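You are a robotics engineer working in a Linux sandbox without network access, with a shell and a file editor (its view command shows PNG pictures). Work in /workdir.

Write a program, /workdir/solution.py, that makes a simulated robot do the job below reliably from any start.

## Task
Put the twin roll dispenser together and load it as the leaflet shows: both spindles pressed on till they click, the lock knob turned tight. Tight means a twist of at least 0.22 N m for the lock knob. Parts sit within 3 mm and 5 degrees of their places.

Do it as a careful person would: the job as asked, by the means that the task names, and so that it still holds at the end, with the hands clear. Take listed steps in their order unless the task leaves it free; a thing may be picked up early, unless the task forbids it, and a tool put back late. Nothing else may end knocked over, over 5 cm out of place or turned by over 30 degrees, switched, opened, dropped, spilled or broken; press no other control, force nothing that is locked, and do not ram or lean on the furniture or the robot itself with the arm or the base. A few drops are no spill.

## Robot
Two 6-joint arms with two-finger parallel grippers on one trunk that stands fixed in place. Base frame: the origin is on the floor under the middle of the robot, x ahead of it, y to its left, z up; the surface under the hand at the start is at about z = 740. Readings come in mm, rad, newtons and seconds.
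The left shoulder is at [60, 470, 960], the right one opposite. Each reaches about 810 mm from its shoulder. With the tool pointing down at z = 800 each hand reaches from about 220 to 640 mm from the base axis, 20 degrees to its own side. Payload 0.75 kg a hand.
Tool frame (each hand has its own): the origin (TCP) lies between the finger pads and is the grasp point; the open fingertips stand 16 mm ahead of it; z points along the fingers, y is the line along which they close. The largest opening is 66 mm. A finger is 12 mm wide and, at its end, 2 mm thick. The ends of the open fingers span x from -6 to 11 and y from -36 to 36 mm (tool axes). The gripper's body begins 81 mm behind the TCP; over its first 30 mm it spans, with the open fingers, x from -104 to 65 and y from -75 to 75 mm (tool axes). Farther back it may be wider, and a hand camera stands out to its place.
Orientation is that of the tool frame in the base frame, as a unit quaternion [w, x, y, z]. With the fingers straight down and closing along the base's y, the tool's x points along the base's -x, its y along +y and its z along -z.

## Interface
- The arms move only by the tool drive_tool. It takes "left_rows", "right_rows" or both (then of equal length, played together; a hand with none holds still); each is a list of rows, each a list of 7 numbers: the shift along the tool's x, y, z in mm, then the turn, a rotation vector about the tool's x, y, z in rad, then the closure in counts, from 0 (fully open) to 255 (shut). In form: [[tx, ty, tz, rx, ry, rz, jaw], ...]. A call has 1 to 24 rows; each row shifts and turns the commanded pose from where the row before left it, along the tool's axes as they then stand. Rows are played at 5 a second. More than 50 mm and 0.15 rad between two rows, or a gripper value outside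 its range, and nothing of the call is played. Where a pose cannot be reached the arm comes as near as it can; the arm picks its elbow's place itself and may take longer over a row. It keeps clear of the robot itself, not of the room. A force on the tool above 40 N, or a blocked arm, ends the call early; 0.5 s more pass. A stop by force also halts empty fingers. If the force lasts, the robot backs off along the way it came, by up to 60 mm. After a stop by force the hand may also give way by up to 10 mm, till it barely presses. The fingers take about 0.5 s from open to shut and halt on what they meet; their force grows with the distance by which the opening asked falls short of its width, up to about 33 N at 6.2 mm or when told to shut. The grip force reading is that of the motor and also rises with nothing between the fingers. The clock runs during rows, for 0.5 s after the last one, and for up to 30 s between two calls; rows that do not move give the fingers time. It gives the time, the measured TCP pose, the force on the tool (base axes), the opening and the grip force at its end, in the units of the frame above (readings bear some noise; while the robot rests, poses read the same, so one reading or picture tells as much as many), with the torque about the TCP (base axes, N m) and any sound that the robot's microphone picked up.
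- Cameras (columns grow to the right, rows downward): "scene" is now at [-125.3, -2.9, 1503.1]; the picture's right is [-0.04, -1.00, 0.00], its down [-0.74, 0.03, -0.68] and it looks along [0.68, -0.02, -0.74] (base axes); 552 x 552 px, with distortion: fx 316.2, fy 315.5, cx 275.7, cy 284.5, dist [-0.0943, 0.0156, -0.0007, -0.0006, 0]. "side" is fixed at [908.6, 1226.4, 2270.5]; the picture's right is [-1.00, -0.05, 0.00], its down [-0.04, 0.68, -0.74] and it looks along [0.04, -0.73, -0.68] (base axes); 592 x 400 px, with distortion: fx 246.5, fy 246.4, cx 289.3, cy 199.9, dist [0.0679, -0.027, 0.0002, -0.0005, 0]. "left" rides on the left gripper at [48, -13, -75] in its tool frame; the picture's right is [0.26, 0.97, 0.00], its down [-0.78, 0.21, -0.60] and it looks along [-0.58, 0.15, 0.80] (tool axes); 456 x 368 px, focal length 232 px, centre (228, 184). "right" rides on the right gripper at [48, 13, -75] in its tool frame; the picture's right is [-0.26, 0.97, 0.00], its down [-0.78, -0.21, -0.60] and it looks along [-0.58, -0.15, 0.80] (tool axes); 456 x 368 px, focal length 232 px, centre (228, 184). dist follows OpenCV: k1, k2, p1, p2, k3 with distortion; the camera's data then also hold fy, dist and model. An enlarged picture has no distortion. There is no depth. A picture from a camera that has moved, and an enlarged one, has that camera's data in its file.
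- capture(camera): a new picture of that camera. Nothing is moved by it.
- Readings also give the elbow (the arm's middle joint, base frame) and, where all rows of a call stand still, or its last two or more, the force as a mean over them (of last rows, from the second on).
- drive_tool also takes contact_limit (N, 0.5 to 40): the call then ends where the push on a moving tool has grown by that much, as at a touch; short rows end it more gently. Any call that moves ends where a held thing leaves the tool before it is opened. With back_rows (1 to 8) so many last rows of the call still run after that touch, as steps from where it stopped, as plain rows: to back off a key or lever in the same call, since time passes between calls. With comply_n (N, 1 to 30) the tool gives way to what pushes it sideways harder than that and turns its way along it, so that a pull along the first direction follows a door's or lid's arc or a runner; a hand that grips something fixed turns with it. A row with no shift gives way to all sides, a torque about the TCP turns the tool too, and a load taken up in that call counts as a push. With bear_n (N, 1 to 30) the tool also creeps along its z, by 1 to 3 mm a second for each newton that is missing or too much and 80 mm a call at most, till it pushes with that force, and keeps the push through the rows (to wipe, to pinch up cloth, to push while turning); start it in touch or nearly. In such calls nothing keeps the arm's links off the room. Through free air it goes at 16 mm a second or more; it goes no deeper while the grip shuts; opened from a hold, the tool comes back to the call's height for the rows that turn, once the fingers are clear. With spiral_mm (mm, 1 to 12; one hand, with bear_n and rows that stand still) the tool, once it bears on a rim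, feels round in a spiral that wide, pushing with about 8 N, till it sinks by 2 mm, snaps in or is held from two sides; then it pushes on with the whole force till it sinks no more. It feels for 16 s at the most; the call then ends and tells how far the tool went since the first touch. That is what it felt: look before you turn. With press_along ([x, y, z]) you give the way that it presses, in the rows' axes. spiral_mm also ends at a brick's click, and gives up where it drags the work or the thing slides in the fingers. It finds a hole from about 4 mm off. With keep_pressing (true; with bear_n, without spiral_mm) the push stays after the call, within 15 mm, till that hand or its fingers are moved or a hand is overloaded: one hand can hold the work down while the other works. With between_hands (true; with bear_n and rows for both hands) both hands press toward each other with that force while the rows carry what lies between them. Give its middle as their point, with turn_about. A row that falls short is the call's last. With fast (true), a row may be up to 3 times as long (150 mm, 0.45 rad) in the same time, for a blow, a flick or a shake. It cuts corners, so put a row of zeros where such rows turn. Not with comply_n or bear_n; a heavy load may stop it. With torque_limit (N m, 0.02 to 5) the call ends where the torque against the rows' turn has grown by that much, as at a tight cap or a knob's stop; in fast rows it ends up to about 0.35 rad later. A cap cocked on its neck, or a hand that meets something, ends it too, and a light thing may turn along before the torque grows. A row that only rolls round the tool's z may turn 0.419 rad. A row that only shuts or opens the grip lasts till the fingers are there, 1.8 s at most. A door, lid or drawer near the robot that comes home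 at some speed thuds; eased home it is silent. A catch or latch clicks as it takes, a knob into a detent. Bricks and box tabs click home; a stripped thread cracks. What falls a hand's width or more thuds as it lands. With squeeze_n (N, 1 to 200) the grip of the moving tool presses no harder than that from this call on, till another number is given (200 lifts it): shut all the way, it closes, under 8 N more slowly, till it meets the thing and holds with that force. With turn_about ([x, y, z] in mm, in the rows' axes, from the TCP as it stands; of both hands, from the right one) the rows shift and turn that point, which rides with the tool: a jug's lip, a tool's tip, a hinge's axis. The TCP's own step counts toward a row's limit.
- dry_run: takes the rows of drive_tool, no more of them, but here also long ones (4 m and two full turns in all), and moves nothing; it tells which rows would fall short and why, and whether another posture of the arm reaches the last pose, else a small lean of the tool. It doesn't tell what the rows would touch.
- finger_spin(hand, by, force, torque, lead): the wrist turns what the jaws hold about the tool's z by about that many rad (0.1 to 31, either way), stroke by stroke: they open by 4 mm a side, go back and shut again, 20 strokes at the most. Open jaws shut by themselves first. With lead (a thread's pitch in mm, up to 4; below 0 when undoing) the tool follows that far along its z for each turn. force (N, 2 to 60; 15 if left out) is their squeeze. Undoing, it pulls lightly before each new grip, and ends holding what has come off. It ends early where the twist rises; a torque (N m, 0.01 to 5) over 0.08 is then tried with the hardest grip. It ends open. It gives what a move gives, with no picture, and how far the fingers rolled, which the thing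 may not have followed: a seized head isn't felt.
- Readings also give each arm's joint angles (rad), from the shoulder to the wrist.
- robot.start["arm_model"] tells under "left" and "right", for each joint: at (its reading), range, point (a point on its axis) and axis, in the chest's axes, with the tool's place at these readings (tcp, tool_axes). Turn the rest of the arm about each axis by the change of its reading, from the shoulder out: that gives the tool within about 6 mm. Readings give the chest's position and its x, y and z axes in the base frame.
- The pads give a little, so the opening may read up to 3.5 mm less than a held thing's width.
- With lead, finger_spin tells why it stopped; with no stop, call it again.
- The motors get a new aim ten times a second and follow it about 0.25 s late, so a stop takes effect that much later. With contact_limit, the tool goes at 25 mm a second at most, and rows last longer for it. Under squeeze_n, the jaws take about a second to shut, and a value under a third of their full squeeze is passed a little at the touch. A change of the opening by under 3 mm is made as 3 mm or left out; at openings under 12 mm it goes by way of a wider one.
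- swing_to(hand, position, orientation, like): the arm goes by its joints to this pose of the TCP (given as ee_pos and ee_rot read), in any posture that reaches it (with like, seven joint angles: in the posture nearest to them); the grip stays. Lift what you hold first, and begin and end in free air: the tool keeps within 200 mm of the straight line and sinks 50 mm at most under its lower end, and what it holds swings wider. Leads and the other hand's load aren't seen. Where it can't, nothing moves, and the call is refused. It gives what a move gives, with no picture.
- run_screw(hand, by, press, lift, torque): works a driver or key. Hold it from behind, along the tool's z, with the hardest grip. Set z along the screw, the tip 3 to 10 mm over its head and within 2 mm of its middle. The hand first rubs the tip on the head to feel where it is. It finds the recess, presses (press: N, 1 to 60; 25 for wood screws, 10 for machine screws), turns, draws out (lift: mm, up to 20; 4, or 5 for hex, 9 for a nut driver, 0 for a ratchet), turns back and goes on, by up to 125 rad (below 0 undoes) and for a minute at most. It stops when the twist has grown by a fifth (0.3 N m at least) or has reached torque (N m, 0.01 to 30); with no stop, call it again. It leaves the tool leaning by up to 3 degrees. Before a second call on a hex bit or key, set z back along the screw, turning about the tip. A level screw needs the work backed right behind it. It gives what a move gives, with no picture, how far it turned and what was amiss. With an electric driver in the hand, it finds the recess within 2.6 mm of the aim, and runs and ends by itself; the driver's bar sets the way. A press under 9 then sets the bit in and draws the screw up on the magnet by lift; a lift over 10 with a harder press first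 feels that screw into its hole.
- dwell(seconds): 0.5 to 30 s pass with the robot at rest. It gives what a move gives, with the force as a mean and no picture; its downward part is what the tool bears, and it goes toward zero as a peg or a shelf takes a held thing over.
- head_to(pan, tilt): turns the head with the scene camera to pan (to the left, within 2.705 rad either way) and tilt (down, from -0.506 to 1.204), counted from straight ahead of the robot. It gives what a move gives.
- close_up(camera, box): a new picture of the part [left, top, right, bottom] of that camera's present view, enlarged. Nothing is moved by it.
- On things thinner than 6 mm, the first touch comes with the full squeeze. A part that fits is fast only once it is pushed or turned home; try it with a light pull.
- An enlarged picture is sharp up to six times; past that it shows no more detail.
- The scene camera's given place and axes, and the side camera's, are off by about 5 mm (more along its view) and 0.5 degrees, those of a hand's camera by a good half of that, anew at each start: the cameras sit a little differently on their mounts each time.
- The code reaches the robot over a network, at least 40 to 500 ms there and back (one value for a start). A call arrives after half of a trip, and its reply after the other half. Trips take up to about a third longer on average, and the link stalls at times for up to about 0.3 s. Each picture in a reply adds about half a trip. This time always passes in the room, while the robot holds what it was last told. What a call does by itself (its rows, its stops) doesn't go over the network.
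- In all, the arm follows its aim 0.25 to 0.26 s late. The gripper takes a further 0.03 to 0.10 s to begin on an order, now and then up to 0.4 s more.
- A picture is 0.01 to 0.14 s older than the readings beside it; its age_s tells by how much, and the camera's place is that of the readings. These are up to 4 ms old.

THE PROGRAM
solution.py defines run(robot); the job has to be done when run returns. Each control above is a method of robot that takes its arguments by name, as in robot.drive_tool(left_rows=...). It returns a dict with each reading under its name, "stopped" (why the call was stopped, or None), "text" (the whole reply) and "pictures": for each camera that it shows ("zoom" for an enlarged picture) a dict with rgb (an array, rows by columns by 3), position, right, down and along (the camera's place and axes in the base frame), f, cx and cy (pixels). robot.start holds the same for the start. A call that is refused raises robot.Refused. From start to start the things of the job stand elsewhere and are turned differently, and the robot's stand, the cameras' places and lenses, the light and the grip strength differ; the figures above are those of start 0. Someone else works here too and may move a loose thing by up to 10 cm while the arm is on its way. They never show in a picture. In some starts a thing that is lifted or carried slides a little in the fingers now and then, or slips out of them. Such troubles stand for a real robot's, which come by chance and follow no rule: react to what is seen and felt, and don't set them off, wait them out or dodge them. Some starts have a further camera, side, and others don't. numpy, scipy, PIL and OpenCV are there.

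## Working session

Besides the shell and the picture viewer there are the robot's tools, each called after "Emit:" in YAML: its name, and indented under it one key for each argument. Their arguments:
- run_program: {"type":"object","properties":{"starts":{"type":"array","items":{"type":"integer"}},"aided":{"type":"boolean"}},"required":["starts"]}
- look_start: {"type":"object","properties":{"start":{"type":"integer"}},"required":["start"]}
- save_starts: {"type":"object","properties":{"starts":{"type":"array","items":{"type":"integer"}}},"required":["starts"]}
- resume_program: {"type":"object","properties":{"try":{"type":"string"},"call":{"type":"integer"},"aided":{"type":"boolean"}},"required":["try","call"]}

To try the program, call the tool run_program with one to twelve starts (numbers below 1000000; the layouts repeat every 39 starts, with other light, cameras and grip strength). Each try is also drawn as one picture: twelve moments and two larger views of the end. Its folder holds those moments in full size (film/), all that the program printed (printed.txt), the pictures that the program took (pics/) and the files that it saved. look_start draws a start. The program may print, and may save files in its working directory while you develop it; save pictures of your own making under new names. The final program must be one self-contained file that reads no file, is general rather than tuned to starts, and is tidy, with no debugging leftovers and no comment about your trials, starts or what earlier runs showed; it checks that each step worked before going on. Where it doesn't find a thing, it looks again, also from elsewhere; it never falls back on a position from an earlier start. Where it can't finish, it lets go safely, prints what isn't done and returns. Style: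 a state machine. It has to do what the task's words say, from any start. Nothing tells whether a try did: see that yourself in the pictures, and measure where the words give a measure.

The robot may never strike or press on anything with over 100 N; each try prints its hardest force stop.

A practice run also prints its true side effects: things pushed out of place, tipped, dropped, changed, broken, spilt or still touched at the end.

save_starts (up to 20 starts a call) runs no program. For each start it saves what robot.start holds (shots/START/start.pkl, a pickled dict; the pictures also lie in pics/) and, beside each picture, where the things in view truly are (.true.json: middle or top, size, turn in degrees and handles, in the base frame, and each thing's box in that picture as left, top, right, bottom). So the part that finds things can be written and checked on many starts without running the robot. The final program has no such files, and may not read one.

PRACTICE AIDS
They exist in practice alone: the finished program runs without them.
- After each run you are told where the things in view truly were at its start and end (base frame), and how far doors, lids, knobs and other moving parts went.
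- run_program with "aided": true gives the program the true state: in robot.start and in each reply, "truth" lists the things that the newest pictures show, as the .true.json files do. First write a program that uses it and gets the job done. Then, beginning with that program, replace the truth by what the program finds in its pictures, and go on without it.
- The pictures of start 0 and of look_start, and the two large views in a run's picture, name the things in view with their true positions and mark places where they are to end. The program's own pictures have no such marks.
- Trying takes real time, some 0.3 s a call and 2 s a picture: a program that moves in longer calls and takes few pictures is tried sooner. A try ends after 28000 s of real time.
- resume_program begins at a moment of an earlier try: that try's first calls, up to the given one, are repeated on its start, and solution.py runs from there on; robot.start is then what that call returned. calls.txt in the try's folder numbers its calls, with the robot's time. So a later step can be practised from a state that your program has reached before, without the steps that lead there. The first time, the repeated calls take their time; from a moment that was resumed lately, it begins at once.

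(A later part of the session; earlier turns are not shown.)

```bash
cd /workdir && cat src/10_base.py src/20_view.py src/25_calib.py src/30_hand.py
```

```text
"""Put the twin roll dispenser together and load it as its leaflet shows.

The program is a state machine (see Job). It calibrates the cameras and the
arms on the grain of the bench, finds the parts, carries the back plate to a
spot within good reach and then fits the spindles, brake rings, rolls, shutter,
cover and lock knob. Every step is checked before the next one begins.

Lengths are in mm and angles in rad. A pose is a 4 x 4 matrix in the base frame.
"""
import functools
import itertools
from dataclasses import dataclass, field

import cv2
import numpy as np
from scipy.ndimage import gaussian_filter1d
from scipy.optimize import least_squares
from scipy.spatial import ConvexHull
from scipy.spatial.transform import Rotation

TABLE = 740.0
DEG = np.pi / 180
X, Y, Z = 0, 1, 2


# ----------------------------------------------------------------- geometry

def turn(axis, angle):
    """Pose(s) turned about a coordinate axis."""
    angle = np.asarray(angle, float)
    pose = np.zeros(angle.shape + (4, 4))
    i, j = (axis + 1) % 3, (axis + 2) % 3
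    pose[..., axis, axis] = pose[..., 3, 3] = 1
    pose[..., i, i] = pose[..., j, j] = np.cos(angle)
    pose[..., j, i] = np.sin(angle)
    pose[..., i, j] = -np.sin(angle)
    return pose


def shift(x=0.0, y=0.0, z=0.0):
    """Pose(s) shifted without a turn."""
    offset = np.stack(np.broadcast_arrays(x, y, z), -1)
    pose = np.broadcast_to(np.eye(4), offset.shape[:-1] + (4, 4)).copy()
    pose[..., :3, 3] = offset
    return pose


def make_pose(rotation, position):
    pose = np.eye(4)
    pose[:3, :3], pose[:3, 3] = rotation, position
    return pose


def nudge(step):
    """Pose from a shift and a rotation vector."""
    return make_pose(cv2.Rodrigues(np.asarray(step[3:], float))[0], step[:3])


def as_step(pose):
    """Shift and rotation vector of a pose."""
    return np.r_[pose[:3, 3], Rotation.from_matrix(pose[:3, :3]).as_rotvec()]


def inverse(pose):
    return np.linalg.inv(pose)


def carry(pose, points):
    """Points (n, 3) taken along by pose(s)."""
    return points @ np.swapaxes(pose[..., :3, :3], -1, -2) + pose[..., None, :3, 3]


def length(vectors):
    return np.linalg.norm(vectors, axis=-1)


def unit(vectors):
    return vectors / np.maximum(length(vectors), 1e-9)[..., None]


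def heading(pose):
    return np.arctan2(pose[..., 1, 0], pose[..., 0, 0])


def lean(pose):
    """Angle between a pose's z axis and the vertical."""
    return np.arccos(np.clip(pose[..., 2, 2], -1, 1))


def lies(pose):
    return 45 * DEG < lean(pose) < 135 * DEG


def wrap(angle):
    return (angle + np.pi) % (2 * np.pi) - np.pi


def pointing(yaw, pitch=0.0, roll=0.0):
    """Tool attitude: fingers down, leaning by pitch toward yaw, rolled about themselves."""
    return turn(Z, yaw) @ turn(Y, np.pi - np.asarray(pitch)) @ turn(Z, roll)


# --------------------------------------------------------------- kinematics

SIDES = {"left": -1.0, "right": 1.0}
UPPER_ARM = (59.55, 300.0)
FOREARM = 300.0
HAND = 199.7
JOINT_LOW = np.array([-1.5, -1.2, 0.42, -2.2, 0.26, -2.85])
JOINT_HIGH = np.array([1.5, 1.2, 2.75, 2.2, 2.10, 2.85])


def shoulder(side):
    return np.array([60.0, -470.0 * SIDES[side], 960.0])


def link_poses(side, q):
    """Poses of the six links, each at its joint, and of the tool."""
    q, sign = np.asarray(q, float), SIDES[side]
    waist = shift(*shoulder(side)) @ turn(Z, sign * q[..., 0])
    upper = waist @ turn(Y, q[..., 1])
    elbow = upper @ shift(UPPER_ARM[0], 0, UPPER_ARM[1]) @ turn(Y, q[..., 2])
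    fore = elbow @ shift(z=FOREARM) @ turn(Z, sign * q[..., 3])
    wrist = fore @ turn(Y, q[..., 4])
    hand = wrist @ turn(Z, sign * q[..., 5])
    return waist, upper, elbow, fore, wrist, hand, hand @ shift(z=HAND)


def tool_pose(side, q):
    return link_poses(side, q)[-1]


def joints_for(side, pose):
    """Elbow-up joint angles for tool pose(s); nan where the arm is too short."""
    sign = SIDES[side]
    wrist = pose[..., :3, 3] - HAND * pose[..., :3, 2] - shoulder(side)
    azimuth = np.arctan2(wrist[..., 1], wrist[..., 0])
    radius = length(wrist[..., :2])
    upper, crook = np.hypot(*UPPER_ARM), np.arctan2(*UPPER_ARM)
    cosine = (length(wrist) ** 2 - upper ** 2 - FOREARM ** 2) / (2 * upper * FOREARM)
    bend = np.arccos(np.where(abs(cosine) <= 1, cosine, np.nan))
    q1 = (np.arctan2(radius, wrist[..., 2]) - crook
          - np.arctan2(FOREARM * np.sin(bend), upper + FOREARM * np.cos(bend)))
    rest = turn(Y, -(q1 + bend + crook)) @ turn(Z, -azimuth) @ pose
    return np.stack([sign * azimuth, q1, bend + crook,
                     sign * np.arctan2(rest[..., 1, 2], rest[..., 0, 2]),
                     np.arccos(np.clip(rest[..., 2, 2], -1, 1)),
                     sign * np.arctan2(rest[..., 2, 1], -rest[..., 2, 0])], -1)


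def within_limits(q, slack=0.0):
    return ((q >= JOINT_LOW - slack) & (q <= JOINT_HIGH + slack)).all(-1)


def strain(q):
    """How awkward postures are: 0 well inside the joints' limits, inf beyond them."""
    room = np.minimum(q - JOINT_LOW, JOINT_HIGH - q)
    cost = np.square(np.maximum(1 - room / 0.35, 0)).sum(-1) + 0.15 * q[..., 3] ** 2
    return np.where(within_limits(q), cost, np.inf)


# -------------------------------------------------------------------- views

def picture_pose(picture):
    """The camera's pose as the robot gives it: x right, y down, z along the view."""
    u, _, v = np.linalg.svd(np.array([picture["right"], picture["down"], picture["along"]]).T)
    return make_pose(u @ v, picture["position"])


class View:
    """An undistorted picture together with its camera's pose."""

    def __init__(self, camera, picture, pose):
        self.camera, self.pose = camera, pose
        self.rgb = np.ascontiguousarray(picture["rgb"][..., :3])
        self.f = picture["f"]
        self.centre = np.array([picture["cx"], picture["cy"]]) - 0.5
        self.size = np.array(self.rgb.shape[1::-1])
        self.colours = None

    @property
    def eye(self):
        return self.pose[:3, 3]

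    def local(self, points):
        return (points - self.eye) @ self.pose[:3, :3]

    def project(self, points):
        local = self.local(points)
        return self.f * local[..., :2] / np.maximum(local[..., 2:], 1e-3) + self.centre

    def shows(self, pixels, border=0):
        return ((pixels >= border) & (pixels <= self.size - 1 - border)).all(-1)

    def rays(self, pixels):
        flat = (pixels - self.centre) / self.f
        return np.concatenate([flat, np.ones_like(flat[..., :1])], -1) @ self.pose[:3, :3].T


def hit_level(eye, rays, height):
    return eye + rays * (height - eye[2]) / rays[..., 2:]


def looks_wooden(rgb):
    return cv2.inRange(cv2.cvtColor(rgb, cv2.COLOR_RGB2HSV), (9, 45, 35), (28, 185, 255)) > 0


class BenchMap:
    """The bench top seen from above at 1 mm a pixel; rows run along x, columns along y."""

    ORIGIN = np.array([150.0, -850.0])
    SHAPE = (800, 1700)
    PATCH = 18

    def __init__(self, views):
        self.rgb = np.zeros(self.SHAPE + (3,), np.uint8)
        self.seen = np.zeros(self.SHAPE, bool)
        grain, wood = np.zeros(self.SHAPE, np.float32), np.zeros(self.SHAPE, bool)
        for view in views:
            rgb, seen = self.flatten(view)
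            new = seen & ~self.seen
            view_grain, view_wood = self.grain_of(rgb, seen)
            self.rgb[new], grain[new], wood[new] = rgb[new], view_grain[new], view_wood[new]
            self.seen |= seen
        self.grain, self.wood = grain, wood
        eye = views[0].eye
        cx, cy = (eye[:2] - self.ORIGIN)[::-1] + 0.5
        self.view = View("scene", {"rgb": self.rgb, "f": eye[2] - TABLE, "cx": cx, "cy": cy},
                         make_pose([[0, 1, 0], [1, 0, 0], [0, 0, -1]], eye))

    @classmethod
    def flatten(cls, view):
        """A view thrown onto the bench top, and where it reaches."""
        lens = np.array([[view.f, 0, view.centre[0]], [0, view.f, view.centre[1]], [0, 0, 1]])
        corner = np.r_[cls.ORIGIN, TABLE] - view.eye
        warp = lens @ view.pose[:3, :3].T @ np.c_[[0, 1, 0], [1, 0, 0], corner]
        size, flags = cls.SHAPE[::-1], cv2.WARP_INVERSE_MAP
        rgb = cv2.warpPerspective(view.rgb, warp, size, flags=flags | cv2.INTER_LINEAR)
        inner = np.pad(np.ones(view.size[::-1] - 6, np.uint8), 3)
        seen = cv2.warpPerspective(inner, warp, size, flags=flags | cv2.INTER_NEAREST) > 0
        rows, columns = np.ogrid[:cls.SHAPE[0], :cls.SHAPE[1]]
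        return rgb, seen & (warp[2, 0] * columns + warp[2, 1] * rows + warp[2, 2] > 0)

    @staticmethod
    def grain_of(rgb, seen):
        """Fine brightness pattern of the bare wood, and where bare wood shows."""
        wood = (looks_wooden(cv2.blur(rgb, (3, 3))) & seen).astype(np.uint8)
        square = np.ones((5, 5), np.uint8)
        wood = cv2.erode(cv2.morphologyEx(wood, cv2.MORPH_CLOSE, square), square)
        weight = wood.astype(np.float32)
        level = np.log(rgb.sum(2, dtype=np.float32) + 10) * weight
        fine, coarse = (cv2.GaussianBlur(level, (0, 0), s) / (cv2.GaussianBlur(weight, (0, 0), s) + 1e-6)
                        for s in (1.0, 4.0))
        return (fine - coarse) * weight, wood > 0

    def match(self, view, reach):
        """Pixels of a view and the bench points that they show, found by the grain."""
        grain, wood = self.grain_of(*self.flatten(view))
        half, edge = self.PATCH, self.PATCH + reach
        whole = cv2.blur(wood.astype(np.float32), (2 * half + 1,) * 2) > 0.95
        spots = np.argwhere(whole[edge:-edge:12, edge:-edge:12]) * 12 + edge
        ground = np.c_[spots + self.ORIGIN, np.full(len(spots), TABLE)]
        spots = spots[length(ground - view.eye) < 2.0 * (view.eye[2] - TABLE)]
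        shown, found = [], []
        for row, column in spots[::len(spots) // 160 + 1]:
            score = cv2.matchTemplate(
                self.grain[row - edge:row + edge + 1, column - edge:column + edge + 1],
                grain[row - half:row + half + 1, column - half:column + half + 1], cv2.TM_CCOEFF_NORMED)
            i, j = np.unravel_index(score.argmax(), score.shape)
            if score[i, j] > 0.6 and 0 < min(i, j) and max(i, j) < 2 * reach:
                offset = [i + peak_offset(*score[i - 1:i + 2, j]), j + peak_offset(*score[i, j - 1:j + 2])]
                shown.append([row, column])
                found.append(np.add([row, column], offset) - reach)
        if len(shown) < 40:
            return None
        shown, found = np.array(shown, float), np.array(found)
        _, agree = cv2.findHomography(shown, found, cv2.RANSAC, 1.0 + reach / 20)
        if agree is None or agree.sum() < 40:
            return None
        shown, found = (np.c_[p + self.ORIGIN, np.full(len(p), TABLE)][agree.ravel() > 0]
                        for p in (shown, found))
        return view.project(shown), found

    def locate(self, view):
        """Correct a view's pose by the grain; gives the matches, or None."""
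        matches = None
        for reach in (48, 6, 3):
            matches = self.match(view, reach)
            if matches is None:
                return None
            start = view.pose

            def misses(step):
                view.pose = start @ nudge(step)
                return (view.project(matches[1]) - matches[0]).ravel()

            misses(least_squares(misses, np.zeros(6), loss="soft_l1", f_scale=0.3,
                                 x_scale=[1, 1, 1, 0.005, 0.005, 0.005]).x)
        return matches


def peak_offset(before, top, after):
    """Where a parabola through three samples peaks, from the middle one."""
    return 0.5 * (before - after) / np.minimum(before - 2 * top + after, -1e-9)


# -------------------------------------------------------------- calibration

class Calibration:
    """How far the cameras and the arms truly are from where they are read.

    The scene camera has a pose error. Each arm has a mount error, an offset in
    each joint and a pose error of its camera. All of them are fitted to the
    bench grain as the hand cameras see it from several postures.
    """

    SCENE_SPREAD = np.array([4, 4, 6, 0.008, 0.008, 0.008])
    ARM_SPREAD = np.array([4, 4, 4, 0.008, 0.008, 1e-4,
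                           0.02, 0.015, 0.015, 0.04, 0.04, 0.04,
                           2.5, 2.5, 2.5, 0.004, 0.004, 0.004])

    def __init__(self):
        self.sightings = []
        self.adopt(np.zeros(42))

    def adopt(self, values):
        self.values = values
        self.scene = nudge(values[:6] * self.SCENE_SPREAD)
        self.mount, self.offsets, self.camera = {}, {}, {}
        for side, part in zip(SIDES, values[6:].reshape(2, -1) * self.ARM_SPREAD):
            place = shift(*shoulder(side))
            self.mount[side] = place @ nudge(part[:6]) @ inverse(place)
            self.offsets[side] = part[6:12]
            self.camera[side] = nudge(part[12:])

    def tool(self, side, q):
        """True tool pose(s) at read joint angles."""
        return self.mount[side] @ tool_pose(side, q + self.offsets[side])

    def joints(self, side, pose):
        """Joint readings at which the tool truly has this pose."""
        return joints_for(side, inverse(self.mount[side]) @ pose) - self.offsets[side]

    def camera_pose(self, camera, given, q=None):
        """True pose of a camera whose pose is given as read."""
        if camera == "scene":
            return given @ self.scene
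        return self.tool(camera, q) @ inverse(tool_pose(camera, q)) @ given @ self.camera[camera]

    def add(self, view, given, q, matches, scene_pose):
        """Note the grain matches of a hand view against a map drawn from scene_pose."""
        pixels, points = (m[::len(m) // 50 + 1] for m in matches)
        self.sightings.append((view.camera, q, inverse(tool_pose(view.camera, q)) @ given,
                               (pixels - view.centre) / view.f, carry(inverse(scene_pose), points)))

    def solve(self, scene_given):
        """Fit all errors to the sightings; gives what is left of them, in pixels."""
        def misses(values):
            self.adopt(values)
            scene = self.camera_pose("scene", scene_given)
            out = [values]
            for side, q, on_tool, flat, rays in self.sightings:
                points = hit_level(scene[:3, 3], rays @ scene[:3, :3].T, TABLE)
                local = carry(inverse(self.tool(side, q) @ on_tool @ self.camera[side]), points)
                out.append(((local[:, :2] / local[:, 2:] - flat) * 500).ravel())
            return np.concatenate(out)

        fit = least_squares(misses, self.values, max_nfev=5)
        fit = least_squares(misses, fit.x, loss="soft_l1", f_scale=2.0, max_nfev=4)
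        return np.median(abs(misses(fit.x)[42:])) / 2


# -------------------------------------------------------------------- hands

class Trouble(Exception):
    """A move did not go as planned; the job takes stock before it goes on."""


def joint_loads(side, q, load):
    """Torques (N m) that the arm's weight and a load (kg) put on the joints."""
    links = link_poses(side, q)
    masses = ((1, 0.8, (42, 0, 210)), (2, 0.6, (0, 0, 150)), (4, 0.9, (0, 0, 90)), (5, load, (0, 0, HAND)))
    torques = np.zeros(np.shape(q))
    for joint, axis in ((1, Y), (2, Y), (3, Z), (4, Y)):
        link = links[joint]
        direction = link[..., :3, axis] * (SIDES[side] if axis == Z else 1)
        for carrier, mass, centre in masses:
            if carrier >= joint:
                arm = carry(links[carrier], np.array([centre]))[..., 0, :] - link[..., :3, 3]
                torques[..., joint] -= 0.00981 * mass * np.cross(direction, arm)[..., 2]
    return torques


def between(start, end, steps):
    """Poses along the straight way from one pose to another, without the first."""
    spin = as_step(inverse(start) @ end)[3:]
    return np.array([make_pose(start[:3, :3] @ cv2.Rodrigues(spin * t)[0],
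                               start[:3, 3] + t * (end[:3, 3] - start[:3, 3]))
                     for t in np.arange(1, steps + 1) / steps])


class Hand:
    """One arm with its gripper, steered to true poses in spite of its soft joints.

    A joint rests short of its command by a sag that grows with its torque and by
    a band of friction on the side that it came from. The commands lead by both,
    and what is left over is learnt from move to move.
    """

    SAG = np.array([0, 2.8, 2.6, 3.0, 3.0, 0]) / 1000
    BAND = np.array([1.0, 3.0, 2.0, 1.2, 1.5, 1.5]) / 1000
    BAND_PER_TORQUE = np.array([0, 1.25, 1.2, 0, 0, 0]) / 1000
    OPENING = 66.0

    def __init__(self, rig, side):
        self.rig, self.side = rig, side
        self.read(rig.robot.start)
        self.command = self.read_pose
        self.ways, self.extra_sag, self.extra_band = np.zeros((3, 6))
        self.jaw, self.load = 0, 0.0

    def read(self, reply):
        w, x, y, z = reply[self.side + "_ee_rot"]
        self.read_pose = make_pose(Rotation.from_quat([x, y, z, w]).as_matrix(), reply[self.side + "_ee_pos"])
        self.q = joints_for(self.side, self.read_pose)
        if np.isnan(self.q).any():
            self.q = np.delete(reply[self.side + "_joint angles"], 2)
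        self.width = reply[self.side + "_grip_width"]

    @property
    def pose(self):
        return self.rig.calibration.tool(self.side, self.q)

    def bodies(self, camera):
        """What of this arm may hide things from a camera."""
        bodies = [(self.pose @ pose, solid) for pose, solid in gripper_bodies(self.width)]
        if camera == self.side:
            return bodies[:2]
        return bodies + [(link, ARM_LINK) for link in link_poses(self.side, self.q)[1:3]]

    def joints(self, poses):
        q = self.rig.calibration.joints(self.side, poses)
        if np.isnan(q).any():
            raise Trouble(f"the {self.side} arm does not reach")
        return q

    def commands(self, path):
        """Commanded poses that take the joints along a path."""
        ways = []
        for step in np.diff(np.vstack([self.q, path]), axis=0):
            self.ways = np.where(abs(step) > 1e-3, np.sign(step), self.ways)
            ways.append(self.ways)
        torques = joint_loads(self.side, path, self.load)
        band = self.BAND + self.BAND_PER_TORQUE * abs(torques) + self.extra_band
        return tool_pose(self.side, path - self.SAG * torques + self.extra_sag + np.array(ways) * band)

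    def learn(self, target):
        miss = np.clip(target - self.q, -0.012, 0.012)
        self.extra_sag = np.clip(self.extra_sag + 0.6 * miss, -0.03, 0.03)
        self.extra_band = np.clip(self.extra_band + 0.08 * miss * self.ways, -self.BAND, 2 * self.BAND)

    def drive(self, rows, **options):
        """Play rows of six numbers at the present jaw; gives the last reply."""
        rows = [[*map(float, row), self.jaw] for row in rows]
        for first in range(0, len(rows), 24):
            reply = self.rig.act("drive_tool", **{self.side + "_rows": rows[first:first + 24]}, **options)
            if reply["stopped"]:
                self.command = self.read_pose
                break
        return reply

    def follow(self, poses, free=True, **options):
        """Take the tool through true poses. In free air a stop is trouble."""
        path = self.joints(poses)
        rows = []
        for command in self.commands(path):
            step = as_step(inverse(self.command) @ command)
            parts = int(max(length(step[:3]) / 48, length(step[3:]) / 0.145)) + 1
            for pose in between(self.command, command, parts):
                rows.append(as_step(inverse(self.command) @ pose))
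                self.command = pose
        reply = self.drive(rows + [np.zeros(6)] * 2, **options)
        if free and reply["stopped"]:
            raise Trouble(f"the {self.side} hand was stopped: {reply['stopped']}")
        if free and length(self.pose[:3, 3] - poses[-1, :3, 3]) > 30:
            self.command = self.read_pose
            raise Trouble(f"the {self.side} hand did not get to its aim")
        if free:
            self.learn(path[-1])
        return reply

    def go(self, pose, pace=20.0, **options):
        """Move straight to a true pose, by pace mm a row at most."""
        step = as_step(inverse(self.pose) @ pose)
        steps = int(max(length(step[:3]) / pace, length(step[3:]) / 0.1)) + 2
        return self.follow(between(self.pose, pose, steps), **options)

    def settle(self, pose, tolerance=0.6, point=(0, 0, 0)):
        """Go to a pose and correct until a point of the tool is within the tolerance."""
        point = np.array([point], float)
        for _ in range(8):
            miss = (carry(pose, point) - carry(self.pose, point))[0]
            if length(as_step(inverse(self.pose) @ pose)[3:]) > 0.008:
                self.go(pose)
            elif length(miss * [1, 1, 0.4]) > tolerance:
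                self.go(shift(*miss) @ self.pose)
            else:
                break

    def swing(self, q):
        """Go by the joints to a posture."""
        self.command = self.commands(np.array([q]))[0]
        x, y, z, w = Rotation.from_matrix(self.command[:3, :3]).as_quat()
        reply = self.rig.act("swing_to", hand=self.side, position=self.command[:3, 3].tolist(),
                             orientation=[w, x, y, z], like=np.insert(q, 2, 0).tolist())
        if reply["stopped"]:
            self.command = self.read_pose
            raise Trouble(f"the {self.side} arm was stopped: {reply['stopped']}")

    def counts(self, width):
        return int(round(255 * (1 - width / self.OPENING)))

    def open(self, width, **options):
        self.jaw = self.counts(width)
        return self.drive([np.zeros(6)] * 2, **options)


class Rig:
    """The robot with its calibration: both hands and the cameras."""

    def __init__(self, robot):
        self.robot, self.calibration = robot, Calibration()
        self.hands = {side: Hand(self, side) for side in SIDES}
        self.lenses = {camera: dict(robot.start["pictures"][camera]) for camera in ("scene", *SIDES)}
        self.mounts = {side: inverse(hand.read_pose) @ picture_pose(self.lenses[side])
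                       for side, hand in self.hands.items()}

    def act(self, control, **arguments):
        try:
            reply = getattr(self.robot, control)(**arguments)
        except self.robot.Refused as refusal:
            raise Trouble(f"{control} was refused: {refusal}") from None
        for hand in self.hands.values():
            hand.read(reply)
        return reply

    def camera_pose(self, camera, picture=None):
        """True pose of a camera, now or when it took a picture."""
        if camera == "scene":
            return self.calibration.camera_pose(camera, picture_pose(picture or self.lenses[camera]))
        hand = self.hands[camera]
        given = picture_pose(picture) if picture else hand.read_pose @ self.mounts[camera]
        return self.calibration.camera_pose(camera, given, hand.q)

    def picture(self, camera, points=None):
        """A hand camera's whole picture, or any camera's enlarged one around some points."""
        if points is None:
            return self.robot.capture(camera=camera)["pictures"][camera]
        lens = self.lenses[camera]
        size = np.array(lens["rgb"].shape[1::-1])
        local = carry(inverse(self.camera_pose(camera)), np.asarray(points, float))
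        local = local[local[:, 2] > 0.5 * length(local)]
        if not len(local):
            return None
        matrix = np.array([[lens["f"], 0, lens["cx"]], [0, lens.get("fy", lens["f"]), lens["cy"]], [0, 0, 1]])
        pixels = cv2.projectPoints(local, np.zeros(3), np.zeros(3), matrix,
                                   np.array(lens.get("dist", np.zeros(5))))[0][:, 0]
        low, high = np.clip(pixels.min(0), 0, size), np.clip(pixels.max(0), 0, size)
        if (high - low).min() < 1:
            return None
        extent = size * np.clip(((high - low) / size).max(), 0.17, 1)
        corner = np.clip((low + high - extent) / 2, 0, size - extent)
        box = np.round(np.r_[corner, corner + extent]).astype(int).tolist()
        return self.robot.close_up(camera=camera, box=box)["pictures"]["zoom"]

    def view(self, camera, points=None):
        picture = self.picture(camera, points)
        return picture and View(camera, picture, self.camera_pose(camera, picture))
```

```bash
cd /workdir && cat src/40_shapes.py src/45_vision.py
```

```text
# ------------------------------------------------------------------- shapes

class Solid:
    """A convex body, given by its corners."""

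    def __init__(self, points):
        hull = ConvexHull(points)
        self.points = hull.points[hull.vertices]
        self.faces = np.unique(hull.equations.round(3), axis=0)
        self.middle = self.points.mean(0)
        self.radius = length(self.points - self.middle).max()

    def entry(self, eye, rays):
        """How far each unit ray from the eye goes before it enters; inf if it misses or starts inside."""
        entry = np.full(len(rays), np.inf)
        near = length(np.cross(rays, self.middle - eye)) < self.radius
        if near.any() and (self.faces @ np.r_[eye, 1]).max() > 0:
            rate = rays[near] @ self.faces[:, :3].T + 1e-9
            crossing = -(self.faces @ np.r_[eye, 1]) / rate
            enter = np.where(rate < 0, crossing, 0).max(1)
            entry[near] = np.where(enter < np.where(rate > 0, crossing, np.inf).min(1), enter, np.inf)
        return entry


def circle(radius, z, x=0.0, y=0.0, sides=36):
    angle = np.arange(sides) * 2 * np.pi / sides
    return np.c_[x + radius * np.cos(angle), y + radius * np.sin(angle), np.full(sides, z)]


def box(xs, ys, zs):
    return Solid(list(itertools.product(xs, ys, zs)))


def lathe(*profile, x=0.0, sides=36):
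    """A round body through the (radius, z) points of a profile."""
    return Solid(np.vstack([circle(radius, z, x, sides=sides) for radius, z in profile]))


def rounded(half_x, half_y, *profile, xs=(-1, 1), ys=(-1, 1)):
    """A body over some corners of a rectangle, rounded off by the (radius, z) points of a profile."""
    return Solid(np.vstack([circle(radius, z, i * half_x, j * half_y, 16)
                            for i in xs for j in ys for radius, z in profile]))


def rectangle(xs, ys, z):
    return np.array([[xs[i], ys[j], z] for i, j in ((0, 0), (1, 0), (1, 1), (0, 1))], float)


def along_loop(loop, spacing):
    """Points spaced along a closed polygon, and its direction at each."""
    sides = np.roll(loop, -1, 0) - loop
    ends = np.cumsum(length(sides))
    count = int(ends[-1] / spacing) + 4
    places = (np.arange(count) + 0.5) * ends[-1] / count
    side = np.searchsorted(ends, places)
    direction = unit(sides)[side]
    return loop[side] + sides[side] - direction * (ends[side] - places)[:, None], direction


UPRIGHT = np.eye(4)


@dataclass(eq=False)
class Shape:
    """A kind of thing, with its origin in the middle of its underside.

    holes are the mouths of dark openings, counterclockwise as seen from outside;
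    period is the turn about z after which it looks the same (0 if it is round);
    rests are the ways in which it can stand or lie on the bench.
    """
    name: str
    solids: list
    holes: list = field(default_factory=list)
    period: float = 0.0
    mass: float = 0.03
    rests: tuple = (UPRIGHT,)

    def __post_init__(self):
        self.points = np.vstack([solid.points for solid in self.solids])
        self.low, self.high = self.points.min(0), self.points.max(0)
        self.middle = (self.low + self.high) / 2


PEG_X, FLOOR, POST_TOP = 64.0, 4.0, 143.0
SLOT = np.array([46.0, -61.3, FLOOR])
LYING = shift(-52, 0, 18) @ turn(Y, np.pi / 2)
COVER_WALL = ((7, 0), (7, 113), (5, 115))

PLATE = Shape(
    "back plate",
    [rounded(121, 69, (5.2, 0), (7, 3), (7, 13.7)), box((7, 85), (-67, -56), (13, 17.6)),
     lathe((6, 13), (6, 114), sides=16), lathe((3.8, 114), (3.8, POST_TOP), sides=16),
     *(lathe((6, 13), (6, 20), x=x, sides=16) for x in (-PEG_X, PEG_X))],
    [rectangle((10, 82), (-63.8, -59.0), 17.6)], period=2 * np.pi, mass=0.27)
SPINDLE = Shape(
    "spindle", [lathe((18.1, 0), (18.1, 95.5), (13, 104))], [circle(7.3, 0)[::-1]], mass=0.08,
    rests=(LYING, UPRIGHT, shift(z=104) @ turn(Y, np.pi)))
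RING = Shape("brake ring", [lathe((28, 0), (28, 9.3), (27, 10))], [circle(18.8, 9.3)], mass=0.02)
ROLL = Shape("roll", [lathe((23, 0), (52, 4), (52, 94.5), (23, 98), sides=48)], [circle(22.6, 98)], mass=0.12)
SHUTTER = Shape("shutter", [box((-35.5, 35.5), (-2, 2), (0, 90))], period=np.pi, rests=(shift(z=8),))
BLOCK = Shape("slotted block", [box((-45, 45), (-25, 25), (0, 28))], period=np.pi)
COVER = Shape(
    "cover",
    [rounded(117, 65, (7, 97), *COVER_WALL[1:]), rounded(117, 65, *COVER_WALL, ys=(1,)),
     *(rounded(117, 65, *COVER_WALL, xs=(side,)) for side in (-1, 1)),
     *(box((side * 82, side * 117), (-72, -69), (0, 97)) for side in (-1, 1)), lathe((21, 115), (21, 131))],
    [circle(4.5, 131)], period=2 * np.pi, mass=0.25)
KNOB = Shape(
    "lock knob",
    [Solid([[17.9 * np.cos(a), 17.9 * np.sin(a), z] for z in (8, 21.4)
            for a in np.add.outer(np.arange(6) * 60, (-7, 7)).ravel() * DEG]), lathe((11, 0), (11, 8))],
    period=np.pi / 3, mass=0.02)

# A finger as it stands when shut, by its x range and thickness at some z; then the gripper's body.
FINGER = Solid([[x, y, z] for z, xs, thickness in ((16, (-2, 10), 2), (-29, (-10, 23), 21), (-81, (-22, 34), 21))
                for x in xs for y in (0, thickness)])
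GRIPPER = (box((-25, 35), (-75, 75), (-110, -81)), box((-35, 35), (-32, 32), (-235, -105)),
           box((-112, -62), (-24, 24), (-150, -95)), box((-62, -35), (-24, 24), (-150, -115)),
           box((42, 68), (-26, 26), (-96, -68)))
ARM_LINK = box((-35, 35), (-35, 35), (-30, 330))


def gripper_bodies(width):
    """Poses in the tool frame and solids of a gripper that is open by this width."""
    fingers = [(np.diag([1, side, 1, 1]) @ shift(y=width / 2), FINGER) for side in (-1, 1)]
    return fingers + [(UPRIGHT, solid) for solid in GRIPPER]


def skin(bodies, spacing):
    """Points spread over the outsides of some bodies."""
    points = []
    for pose, solid in bodies:
        low, high = solid.points.min(0), solid.points.max(0)
        counts = np.ceil((high - low) / spacing).astype(int) + 1
        grid = np.stack(np.meshgrid(*map(np.linspace, low, high, counts)), -1).reshape(-1, 3)
        depth = (grid @ solid.faces[:, :3].T + solid.faces[:, 3]).max(1)
        points.append(carry(pose, np.vstack([solid.points, grid[(depth < 0.5) & (depth > -0.7 * spacing)]])))
    return np.vstack(points)


class Thing:
    """A shape at a pose. With a carrier (a hand or the plate) it rides along with that.

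    companions are bodies, in the thing's own frame, that always go with it and hide parts of it.
    """

    def __init__(self, shape, pose, companions=()):
        self.shape, self.local, self.carrier, self.companions = shape, pose, None, list(companions)

    @property
    def pose(self):
        return self.local if self.carrier is None else self.carrier.pose @ self.local

    @pose.setter
    def pose(self, pose):
        self.local = pose if self.carrier is None else inverse(self.carrier.pose) @ pose

    def put_on(self, carrier):
        pose, self.carrier = self.pose, carrier
        self.pose = pose

    @property
    def middle(self):
        return carry(self.pose, self.shape.middle[None])[0]

    @property
    def points(self):
        return carry(self.pose, self.shape.points)

    @property
    def bodies(self):
        pose = self.pose
        return [(pose, solid) for solid in self.shape.solids]


def bodies_of(things):
    return [body for thing in things for body in thing.bodies]


# ------------------------------------------------------------------- vision

# Colours as ln(red / green), ln(blue / green) and ln(brightness), each counted
# from that of the wood: the mean, then the spread.
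COLOURS = {
    "wood": ((0, 0, -0.1), (0.05, 0.08, 0.4)),
    "shade": ((0.08, -0.12, -0.5), (0.08, 0.14, 0.4)),
    PLATE: ((-0.18, 0.25, 0.4), (0.04, 0.06, 0.28)),
    SPINDLE: ((-0.21, 0.32, -0.2), (0.05, 0.07, 0.28)),
    RING: ((0.55, -0.4, 0.0), (0.15, 0.25, 0.45)),
    ROLL: ((-0.04, 0.29, 0.3), (0.06, 0.06, 0.35)),
    SHUTTER: ((0.03, -0.85, 0.0), (0.1, 0.2, 0.45)),
    BLOCK: ((0.15, -0.25, -0.2), (0.07, 0.12, 0.35)),
    COVER: ((-0.55, 0.6, 0.0), (0.18, 0.15, 0.4)),
    KNOB: ((-0.14, 0.27, -1.1), (0.08, 0.1, 0.35)),
}
SURE = 0.5
ON_BENCH = np.array([20, 20, 0, 0, 0, 0.3])
ANYHOW = np.array([5, 5, 8, 0.08, 0.08, 0.05])
IN_HAND = np.array([3, 0.5, 3, 0.01, 0.08, 0.01])


def tones(rgb):
    level = np.log(rgb.astype(np.float32) + 4)
    return np.dstack([np.minimum(level[..., 0] - level[..., 1], 0.9),
                      np.maximum(level[..., 2] - level[..., 1], -1.3),
                      np.log(rgb.mean(2, dtype=np.float32) + 4)])


def sort_colours(view, wood_tones):
    """Give a view the chance of each colour at each pixel. wood_tones keeps each camera's wood."""
    rgb = cv2.GaussianBlur(view.rgb, (0, 0), 0.8)
    tone, wood = tones(rgb), looks_wooden(rgb)
    if wood.mean() > 0.15 or view.camera not in wood_tones:
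        wood_tones[view.camera] = np.percentile(tone[wood], (50, 70), axis=0)[(0, 0, 1), (0, 1, 2)] - (0, 0, 0.05)
    tone -= wood_tones[view.camera]
    chances = {key: (1 + np.square((tone - np.float32(mean)) / np.float32(spread)).sum(2) / 6) ** -5
                for key, (mean, spread) in COLOURS.items()}
    total = sum(chances.values()) + 1e-3
    view.colours = {key: value / total for key, value in chances.items()}
    view.colours[SPINDLE] += 0.45 * view.colours[KNOB]
    return view


def sample(view, image, points):
    """An image's values where a grid of points shows."""
    pixels = view.project(points).astype(np.float32)
    return cv2.remap(image, pixels[..., 0], pixels[..., 1], cv2.INTER_LINEAR, borderMode=cv2.BORDER_REPLICATE)


def first_hit(view, bodies, points):
    """How far in front of each point its line of sight meets a body; -inf if it meets none."""
    rays = unit(points - view.eye)
    entry = np.full(len(points), np.inf)
    for pose, solid in bodies:
        entry = np.minimum(entry, solid.entry((view.eye - pose[:3, 3]) @ pose[:3, :3], rays @ pose[:3, :3]))
    return length(points - view.eye) - entry


def silhouette(view, bodies):
    mask = np.zeros(view.size[::-1], np.uint8)
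    for pose, solid in bodies:
        pixels = np.clip(view.project(carry(pose, solid.points)), -1e4, 1e4)
        cv2.fillConvexPoly(mask, cv2.convexHull(pixels.round().astype(np.int32)), 1)
    return mask


def outline(view, thing, hiding=(), spacing=2.0):
    """Points on a thing's visible edges, the way out of it across the line of sight, and which are of holes."""
    loops = []
    for pose, solid in thing.bodies:
        corners = carry(pose, solid.points)
        rays = unit(corners - view.eye)
        ahead = unit(rays.mean(0))
        across = unit(np.cross(ahead, [0.3, 0.5, 0.8]))
        flat = rays @ np.c_[across, np.cross(ahead, across)] / np.maximum(rays @ ahead, 0.02)[:, None]
        loops.append((corners[cv2.convexHull(np.float32(flat * 500), returnPoints=False)[:, 0]], False))
    for hole in thing.shape.holes:
        mouth = carry(thing.pose, hole)
        if unit(np.cross(mouth[1] - mouth[0], mouth[2] - mouth[1])) @ unit(view.eye - mouth[0]) > 0.3:
            loops.append((mouth, True))
    parts = [(*along_loop(loop, spacing), hole) for loop, hole in loops]
    points, directions = (np.vstack([part[i] for part in parts]) for i in (0, 1))
    holes = np.concatenate([np.full(len(part[0]), part[2]) for part in parts])
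    outward = unit(np.cross(directions, points - view.eye))
    own = first_hit(view, thing.bodies, points + outward * ~holes[:, None])
    keep = np.where(holes, own < 1, np.isinf(own)) & (view.local(points)[:, 2] > 20)
    keep &= view.shows(view.project(points), 3)
    hiding = [*hiding, *((thing.pose @ pose, solid) for pose, solid in thing.companions)]
    for step in (-1.5, 1.5):
        keep[keep] = first_hit(view, hiding, points[keep] + step * outward[keep]) < 1
    return points[keep], outward[keep], holes[keep]


def find_edges(view, shape, points, outward, holes, reach):
    """How far out the true edge lies from each outline point, and how clear it is (0 to 1)."""
    pixel = np.median(view.local(points)[:, 2]) / view.f
    step = max(pixel / 2, reach / 20)
    rim = int(np.ceil(max(2 * pixel, reach / 4, 0.8) / step))
    count = int(np.ceil(reach / step)) + rim
    offsets = np.arange(-count, count + 1) * step
    lines = points[:, None] + offsets[:, None] * outward[:, None]
    aside = unit(np.cross(outward, points - view.eye))[:, None] * max(pixel, 0.6)
    image = view.rgb.astype(np.float32)
    colour = sum(sample(view, image, lines + side * aside) for side in (-1, 0, 1)) / 3
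    colour = gaussian_filter1d(colour, 1.2, axis=1)
    own = gaussian_filter1d(sample(view, view.colours[shape], lines), rim / 3, axis=1)
    here, inside, outside = slice(rim, -rim), slice(0, -2 * rim), slice(2 * rim, None)
    slope = length(np.gradient(colour, axis=1))[:, here]
    level = colour.mean(2) + 20
    contrast = length(colour[:, inside] - colour[:, outside]) / (level[:, inside] + level[:, outside])
    fitting = np.where(holes[:, None], np.clip(3 * np.log(level[:, inside] / level[:, outside]), 0, 1),
                       (0.2 + own[:, inside]) * (1.2 - own[:, outside]) / 1.44)
    peaks = (slope >= np.roll(slope, 1, 1)) & (slope >= np.roll(slope, -1, 1))
    merit = (peaks * np.sqrt(slope) * fitting * np.exp(-(offsets[here] / reach) ** 2))[:, 1:-1]
    row, best = np.arange(len(points)), merit.argmax(1) + 1
    fine = np.clip(peak_offset(*(slope[row, best + k] for k in (-1, 0, 1))), -0.5, 0.5)
    clear = np.minimum(contrast[row, best] / 0.15, 1) * np.minimum(2 * fitting[row, best], 1) * peaks[row, best]
    return offsets[here][best] + fine * step, clear, np.full(len(points), np.hypot(0.25, 0.4 * pixel))


def fit(thing, views, hiding, spread, frame=None, reaches=(8, 4, 2, 1.5)):
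    """Move a thing until its outline lies on the edges in the views.

    spread tells how far it may be shifted and turned in the axes of frame (by
    default the base axes at its middle). Gives the share of the visible outline
    that lies on an edge, and that outline's length.
    """
    frame = shift(*thing.middle) if frame is None else frame
    moved, before = np.zeros(6), thing.pose
    for reach in reaches:
        rows, found = [], []
        for view in views:
            points, outward, holes = outline(view, thing, hiding)
            if len(points) >= 5:
                found.append(find_edges(view, thing.shape, points, outward, holes, reach))
                normals = outward @ frame[:3, :3]
                rows.append(np.c_[normals, np.cross(carry(inverse(frame), points), normals)] * spread)
        if not rows:
            return 0.0, 0.0
        rows, (misses, clear, noise) = np.vstack(rows), np.hstack(found)
        step = np.zeros(6)
        for scale in (2, 1, 0.5, 0.25, 0.25):
            left = (misses - rows @ step) / np.maximum(scale * reach, 1.5 * noise)
            weight = 0.15 * clear / (noise * (1 + left ** 2)) ** 2
            step = np.linalg.solve(rows.T * weight @ rows + np.eye(6), rows.T * weight @ misses - moved)
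        moved += step
        thing.pose = frame @ nudge(step * spread) @ inverse(frame) @ thing.pose
    if not thing.shape.period:
        thing.pose = thing.pose @ turn(Z, -heading(inverse(before) @ thing.pose))
    on_edge = abs(misses - rows @ step) < 2.2 * noise
    return float((np.minimum(2 * clear, 1) * on_edge).mean()), 2.0 * len(misses)


def likeness(views, thing, hiding):
    """How well colours and dark holes bear out a thing's outline: 1 at best, 0 for no sign of it."""
    marks = []
    for view in views:
        points, outward, holes = outline(view, thing, hiding)
        if len(points):
            pairs = points[:, None] + outward[:, None] * np.array([[-1.7], [2.2]])
            own = sample(view, view.colours[thing.shape], pairs)
            level = np.log(sample(view, view.rgb, pairs).mean(2) + 10)
            marks += [(own[:, 0] - own[:, 1])[~holes], np.clip(4 * (level[:, 0] - level[:, 1]), 0, 1)[holes]]
    return float(np.concatenate(marks).mean()) if marks else 0.0


def guesses(view, shape, companions, seed):
    """For each way of resting, the thing near a seed point that the colours suit best."""
    size = shape.high - shape.low
    margin = np.clip(size[:2].max() / 14, 3, 10)
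    steps = np.arange(-size[:2].max() / 3 - 8, size[:2].max() / 3 + 8, margin * 0.8)
    shifts = np.stack(np.meshgrid(steps, steps, [0]), -1).reshape(-1, 3)
    colour = cv2.GaussianBlur(view.colours[shape], (0, 0), 0.3 * margin * view.f / length(seed - view.eye))
    for rest in shape.rests:
        period = shape.period if abs(rest[2, 2]) > 0.5 else 2 * np.pi
        middle = carry(rest, shape.middle[None])[0]
        place = hit_level(view.eye, seed - view.eye, TABLE + min(middle[2], 10 if shape is PLATE else 60))
        ranked = []
        for yaw in np.arange(0, period + 1e-3, 2.4 * margin / size.max()):
            thing = Thing(shape, shift(*place[:2], TABLE) @ turn(Z, yaw) @ rest, companions)
            points, outward, holes = outline(view, thing, spacing=size.max() / 16)
            if (~holes).sum() > 8:
                inside, outside = (sample(view, colour, (points + side * margin * outward)[~holes] + shifts[:, None])
                                   for side in (-0.7, 0.7))
                scores = (inside - outside).mean(1)
                thing.pose = shift(*shifts[scores.argmax()]) @ thing.pose
                ranked.append((scores.max(), thing))
        if ranked:
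            yield max(ranked, key=lambda entry: entry[0])[1]


def half_turn(thing):
    pivot = shift(*thing.middle)
    return Thing(thing.shape, pivot @ turn(Z, np.pi) @ inverse(pivot) @ thing.pose, thing.companions)


def two_ways(thing):
    """Whether a thing differs from itself turned by half on the bench."""
    return thing.shape.period > np.pi or lies(thing.pose)


def judge(thing, views, hiding, spread=ON_BENCH, **options):
    """Fit a thing to the views; gives how sure it is to be there (0 to 1), or None if too little of it shows."""
    support, seen = fit(thing, views, hiding, spread, **options)
    if seen < 0.5 * length(thing.shape.high - thing.shape.low):
        return None
    return (support + likeness(views, thing, hiding)) / 2


def find(view, shape, known, hiding, region, companions=()):
    """Look in a region (a mask) of a view for one more thing of a shape; gives it or None."""
    taken = silhouette(view, hiding + bodies_of(thing for thing in known if thing.shape is not PLATE))
    mask = np.uint8((view.colours[shape] > 0.5) & region & (cv2.dilate(taken, np.ones((5, 5))) == 0))
    hiding = hiding + bodies_of(known)
    radius = length(shape.high - shape.low) / 2
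    best, best_score = None, SURE
    for _ in range(8):
        depth = cv2.distanceTransform(np.pad(mask, 1), cv2.DIST_L2, 3)[1:-1, 1:-1]
        if depth.max() < 2.5 or best_score > 0.7:
            break
        peak = np.array(np.unravel_index(depth.argmax(), depth.shape)[::-1])
        span = radius * view.f / view.local(hit_level(view.eye, view.rays(peak), TABLE))[2]
        core = np.argwhere(depth > 0.45 * depth.max())[:, ::-1]
        seed = core[length(core - peak) <= span].mean(0)
        for spot in (seed, peak):
            cv2.circle(mask, tuple(int(value) for value in spot), int(0.7 * span) + 3, 0, -1)
        for guess in guesses(view, shape, companions, hit_level(view.eye, view.rays(seed), TABLE)):
            for thing in [guess, half_turn(guess)] if two_ways(guess) else [guess]:
                score = judge(thing, [view], hiding, reaches=(radius / 10 + 3, 5, 3, 2)) or 0
                score *= min(1, len(outline(view, thing, hiding)[0]) / (1.2 * radius))
                if score > best_score and not any(overlap(thing, other) for other in known):
                    best, best_score = thing, score
    return best


def overlap(one, other):
    """Whether two things on the bench would stand in each other."""
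    if {one.shape, other.shape} == {SHUTTER, BLOCK}:
        return False
    hulls = [cv2.convexHull(np.float32(thing.points[:, :2])) for thing in (one, other)]
    return cv2.intersectConvexConvex(*hulls)[0] > 0.25 * min(map(cv2.contourArea, hulls))
```

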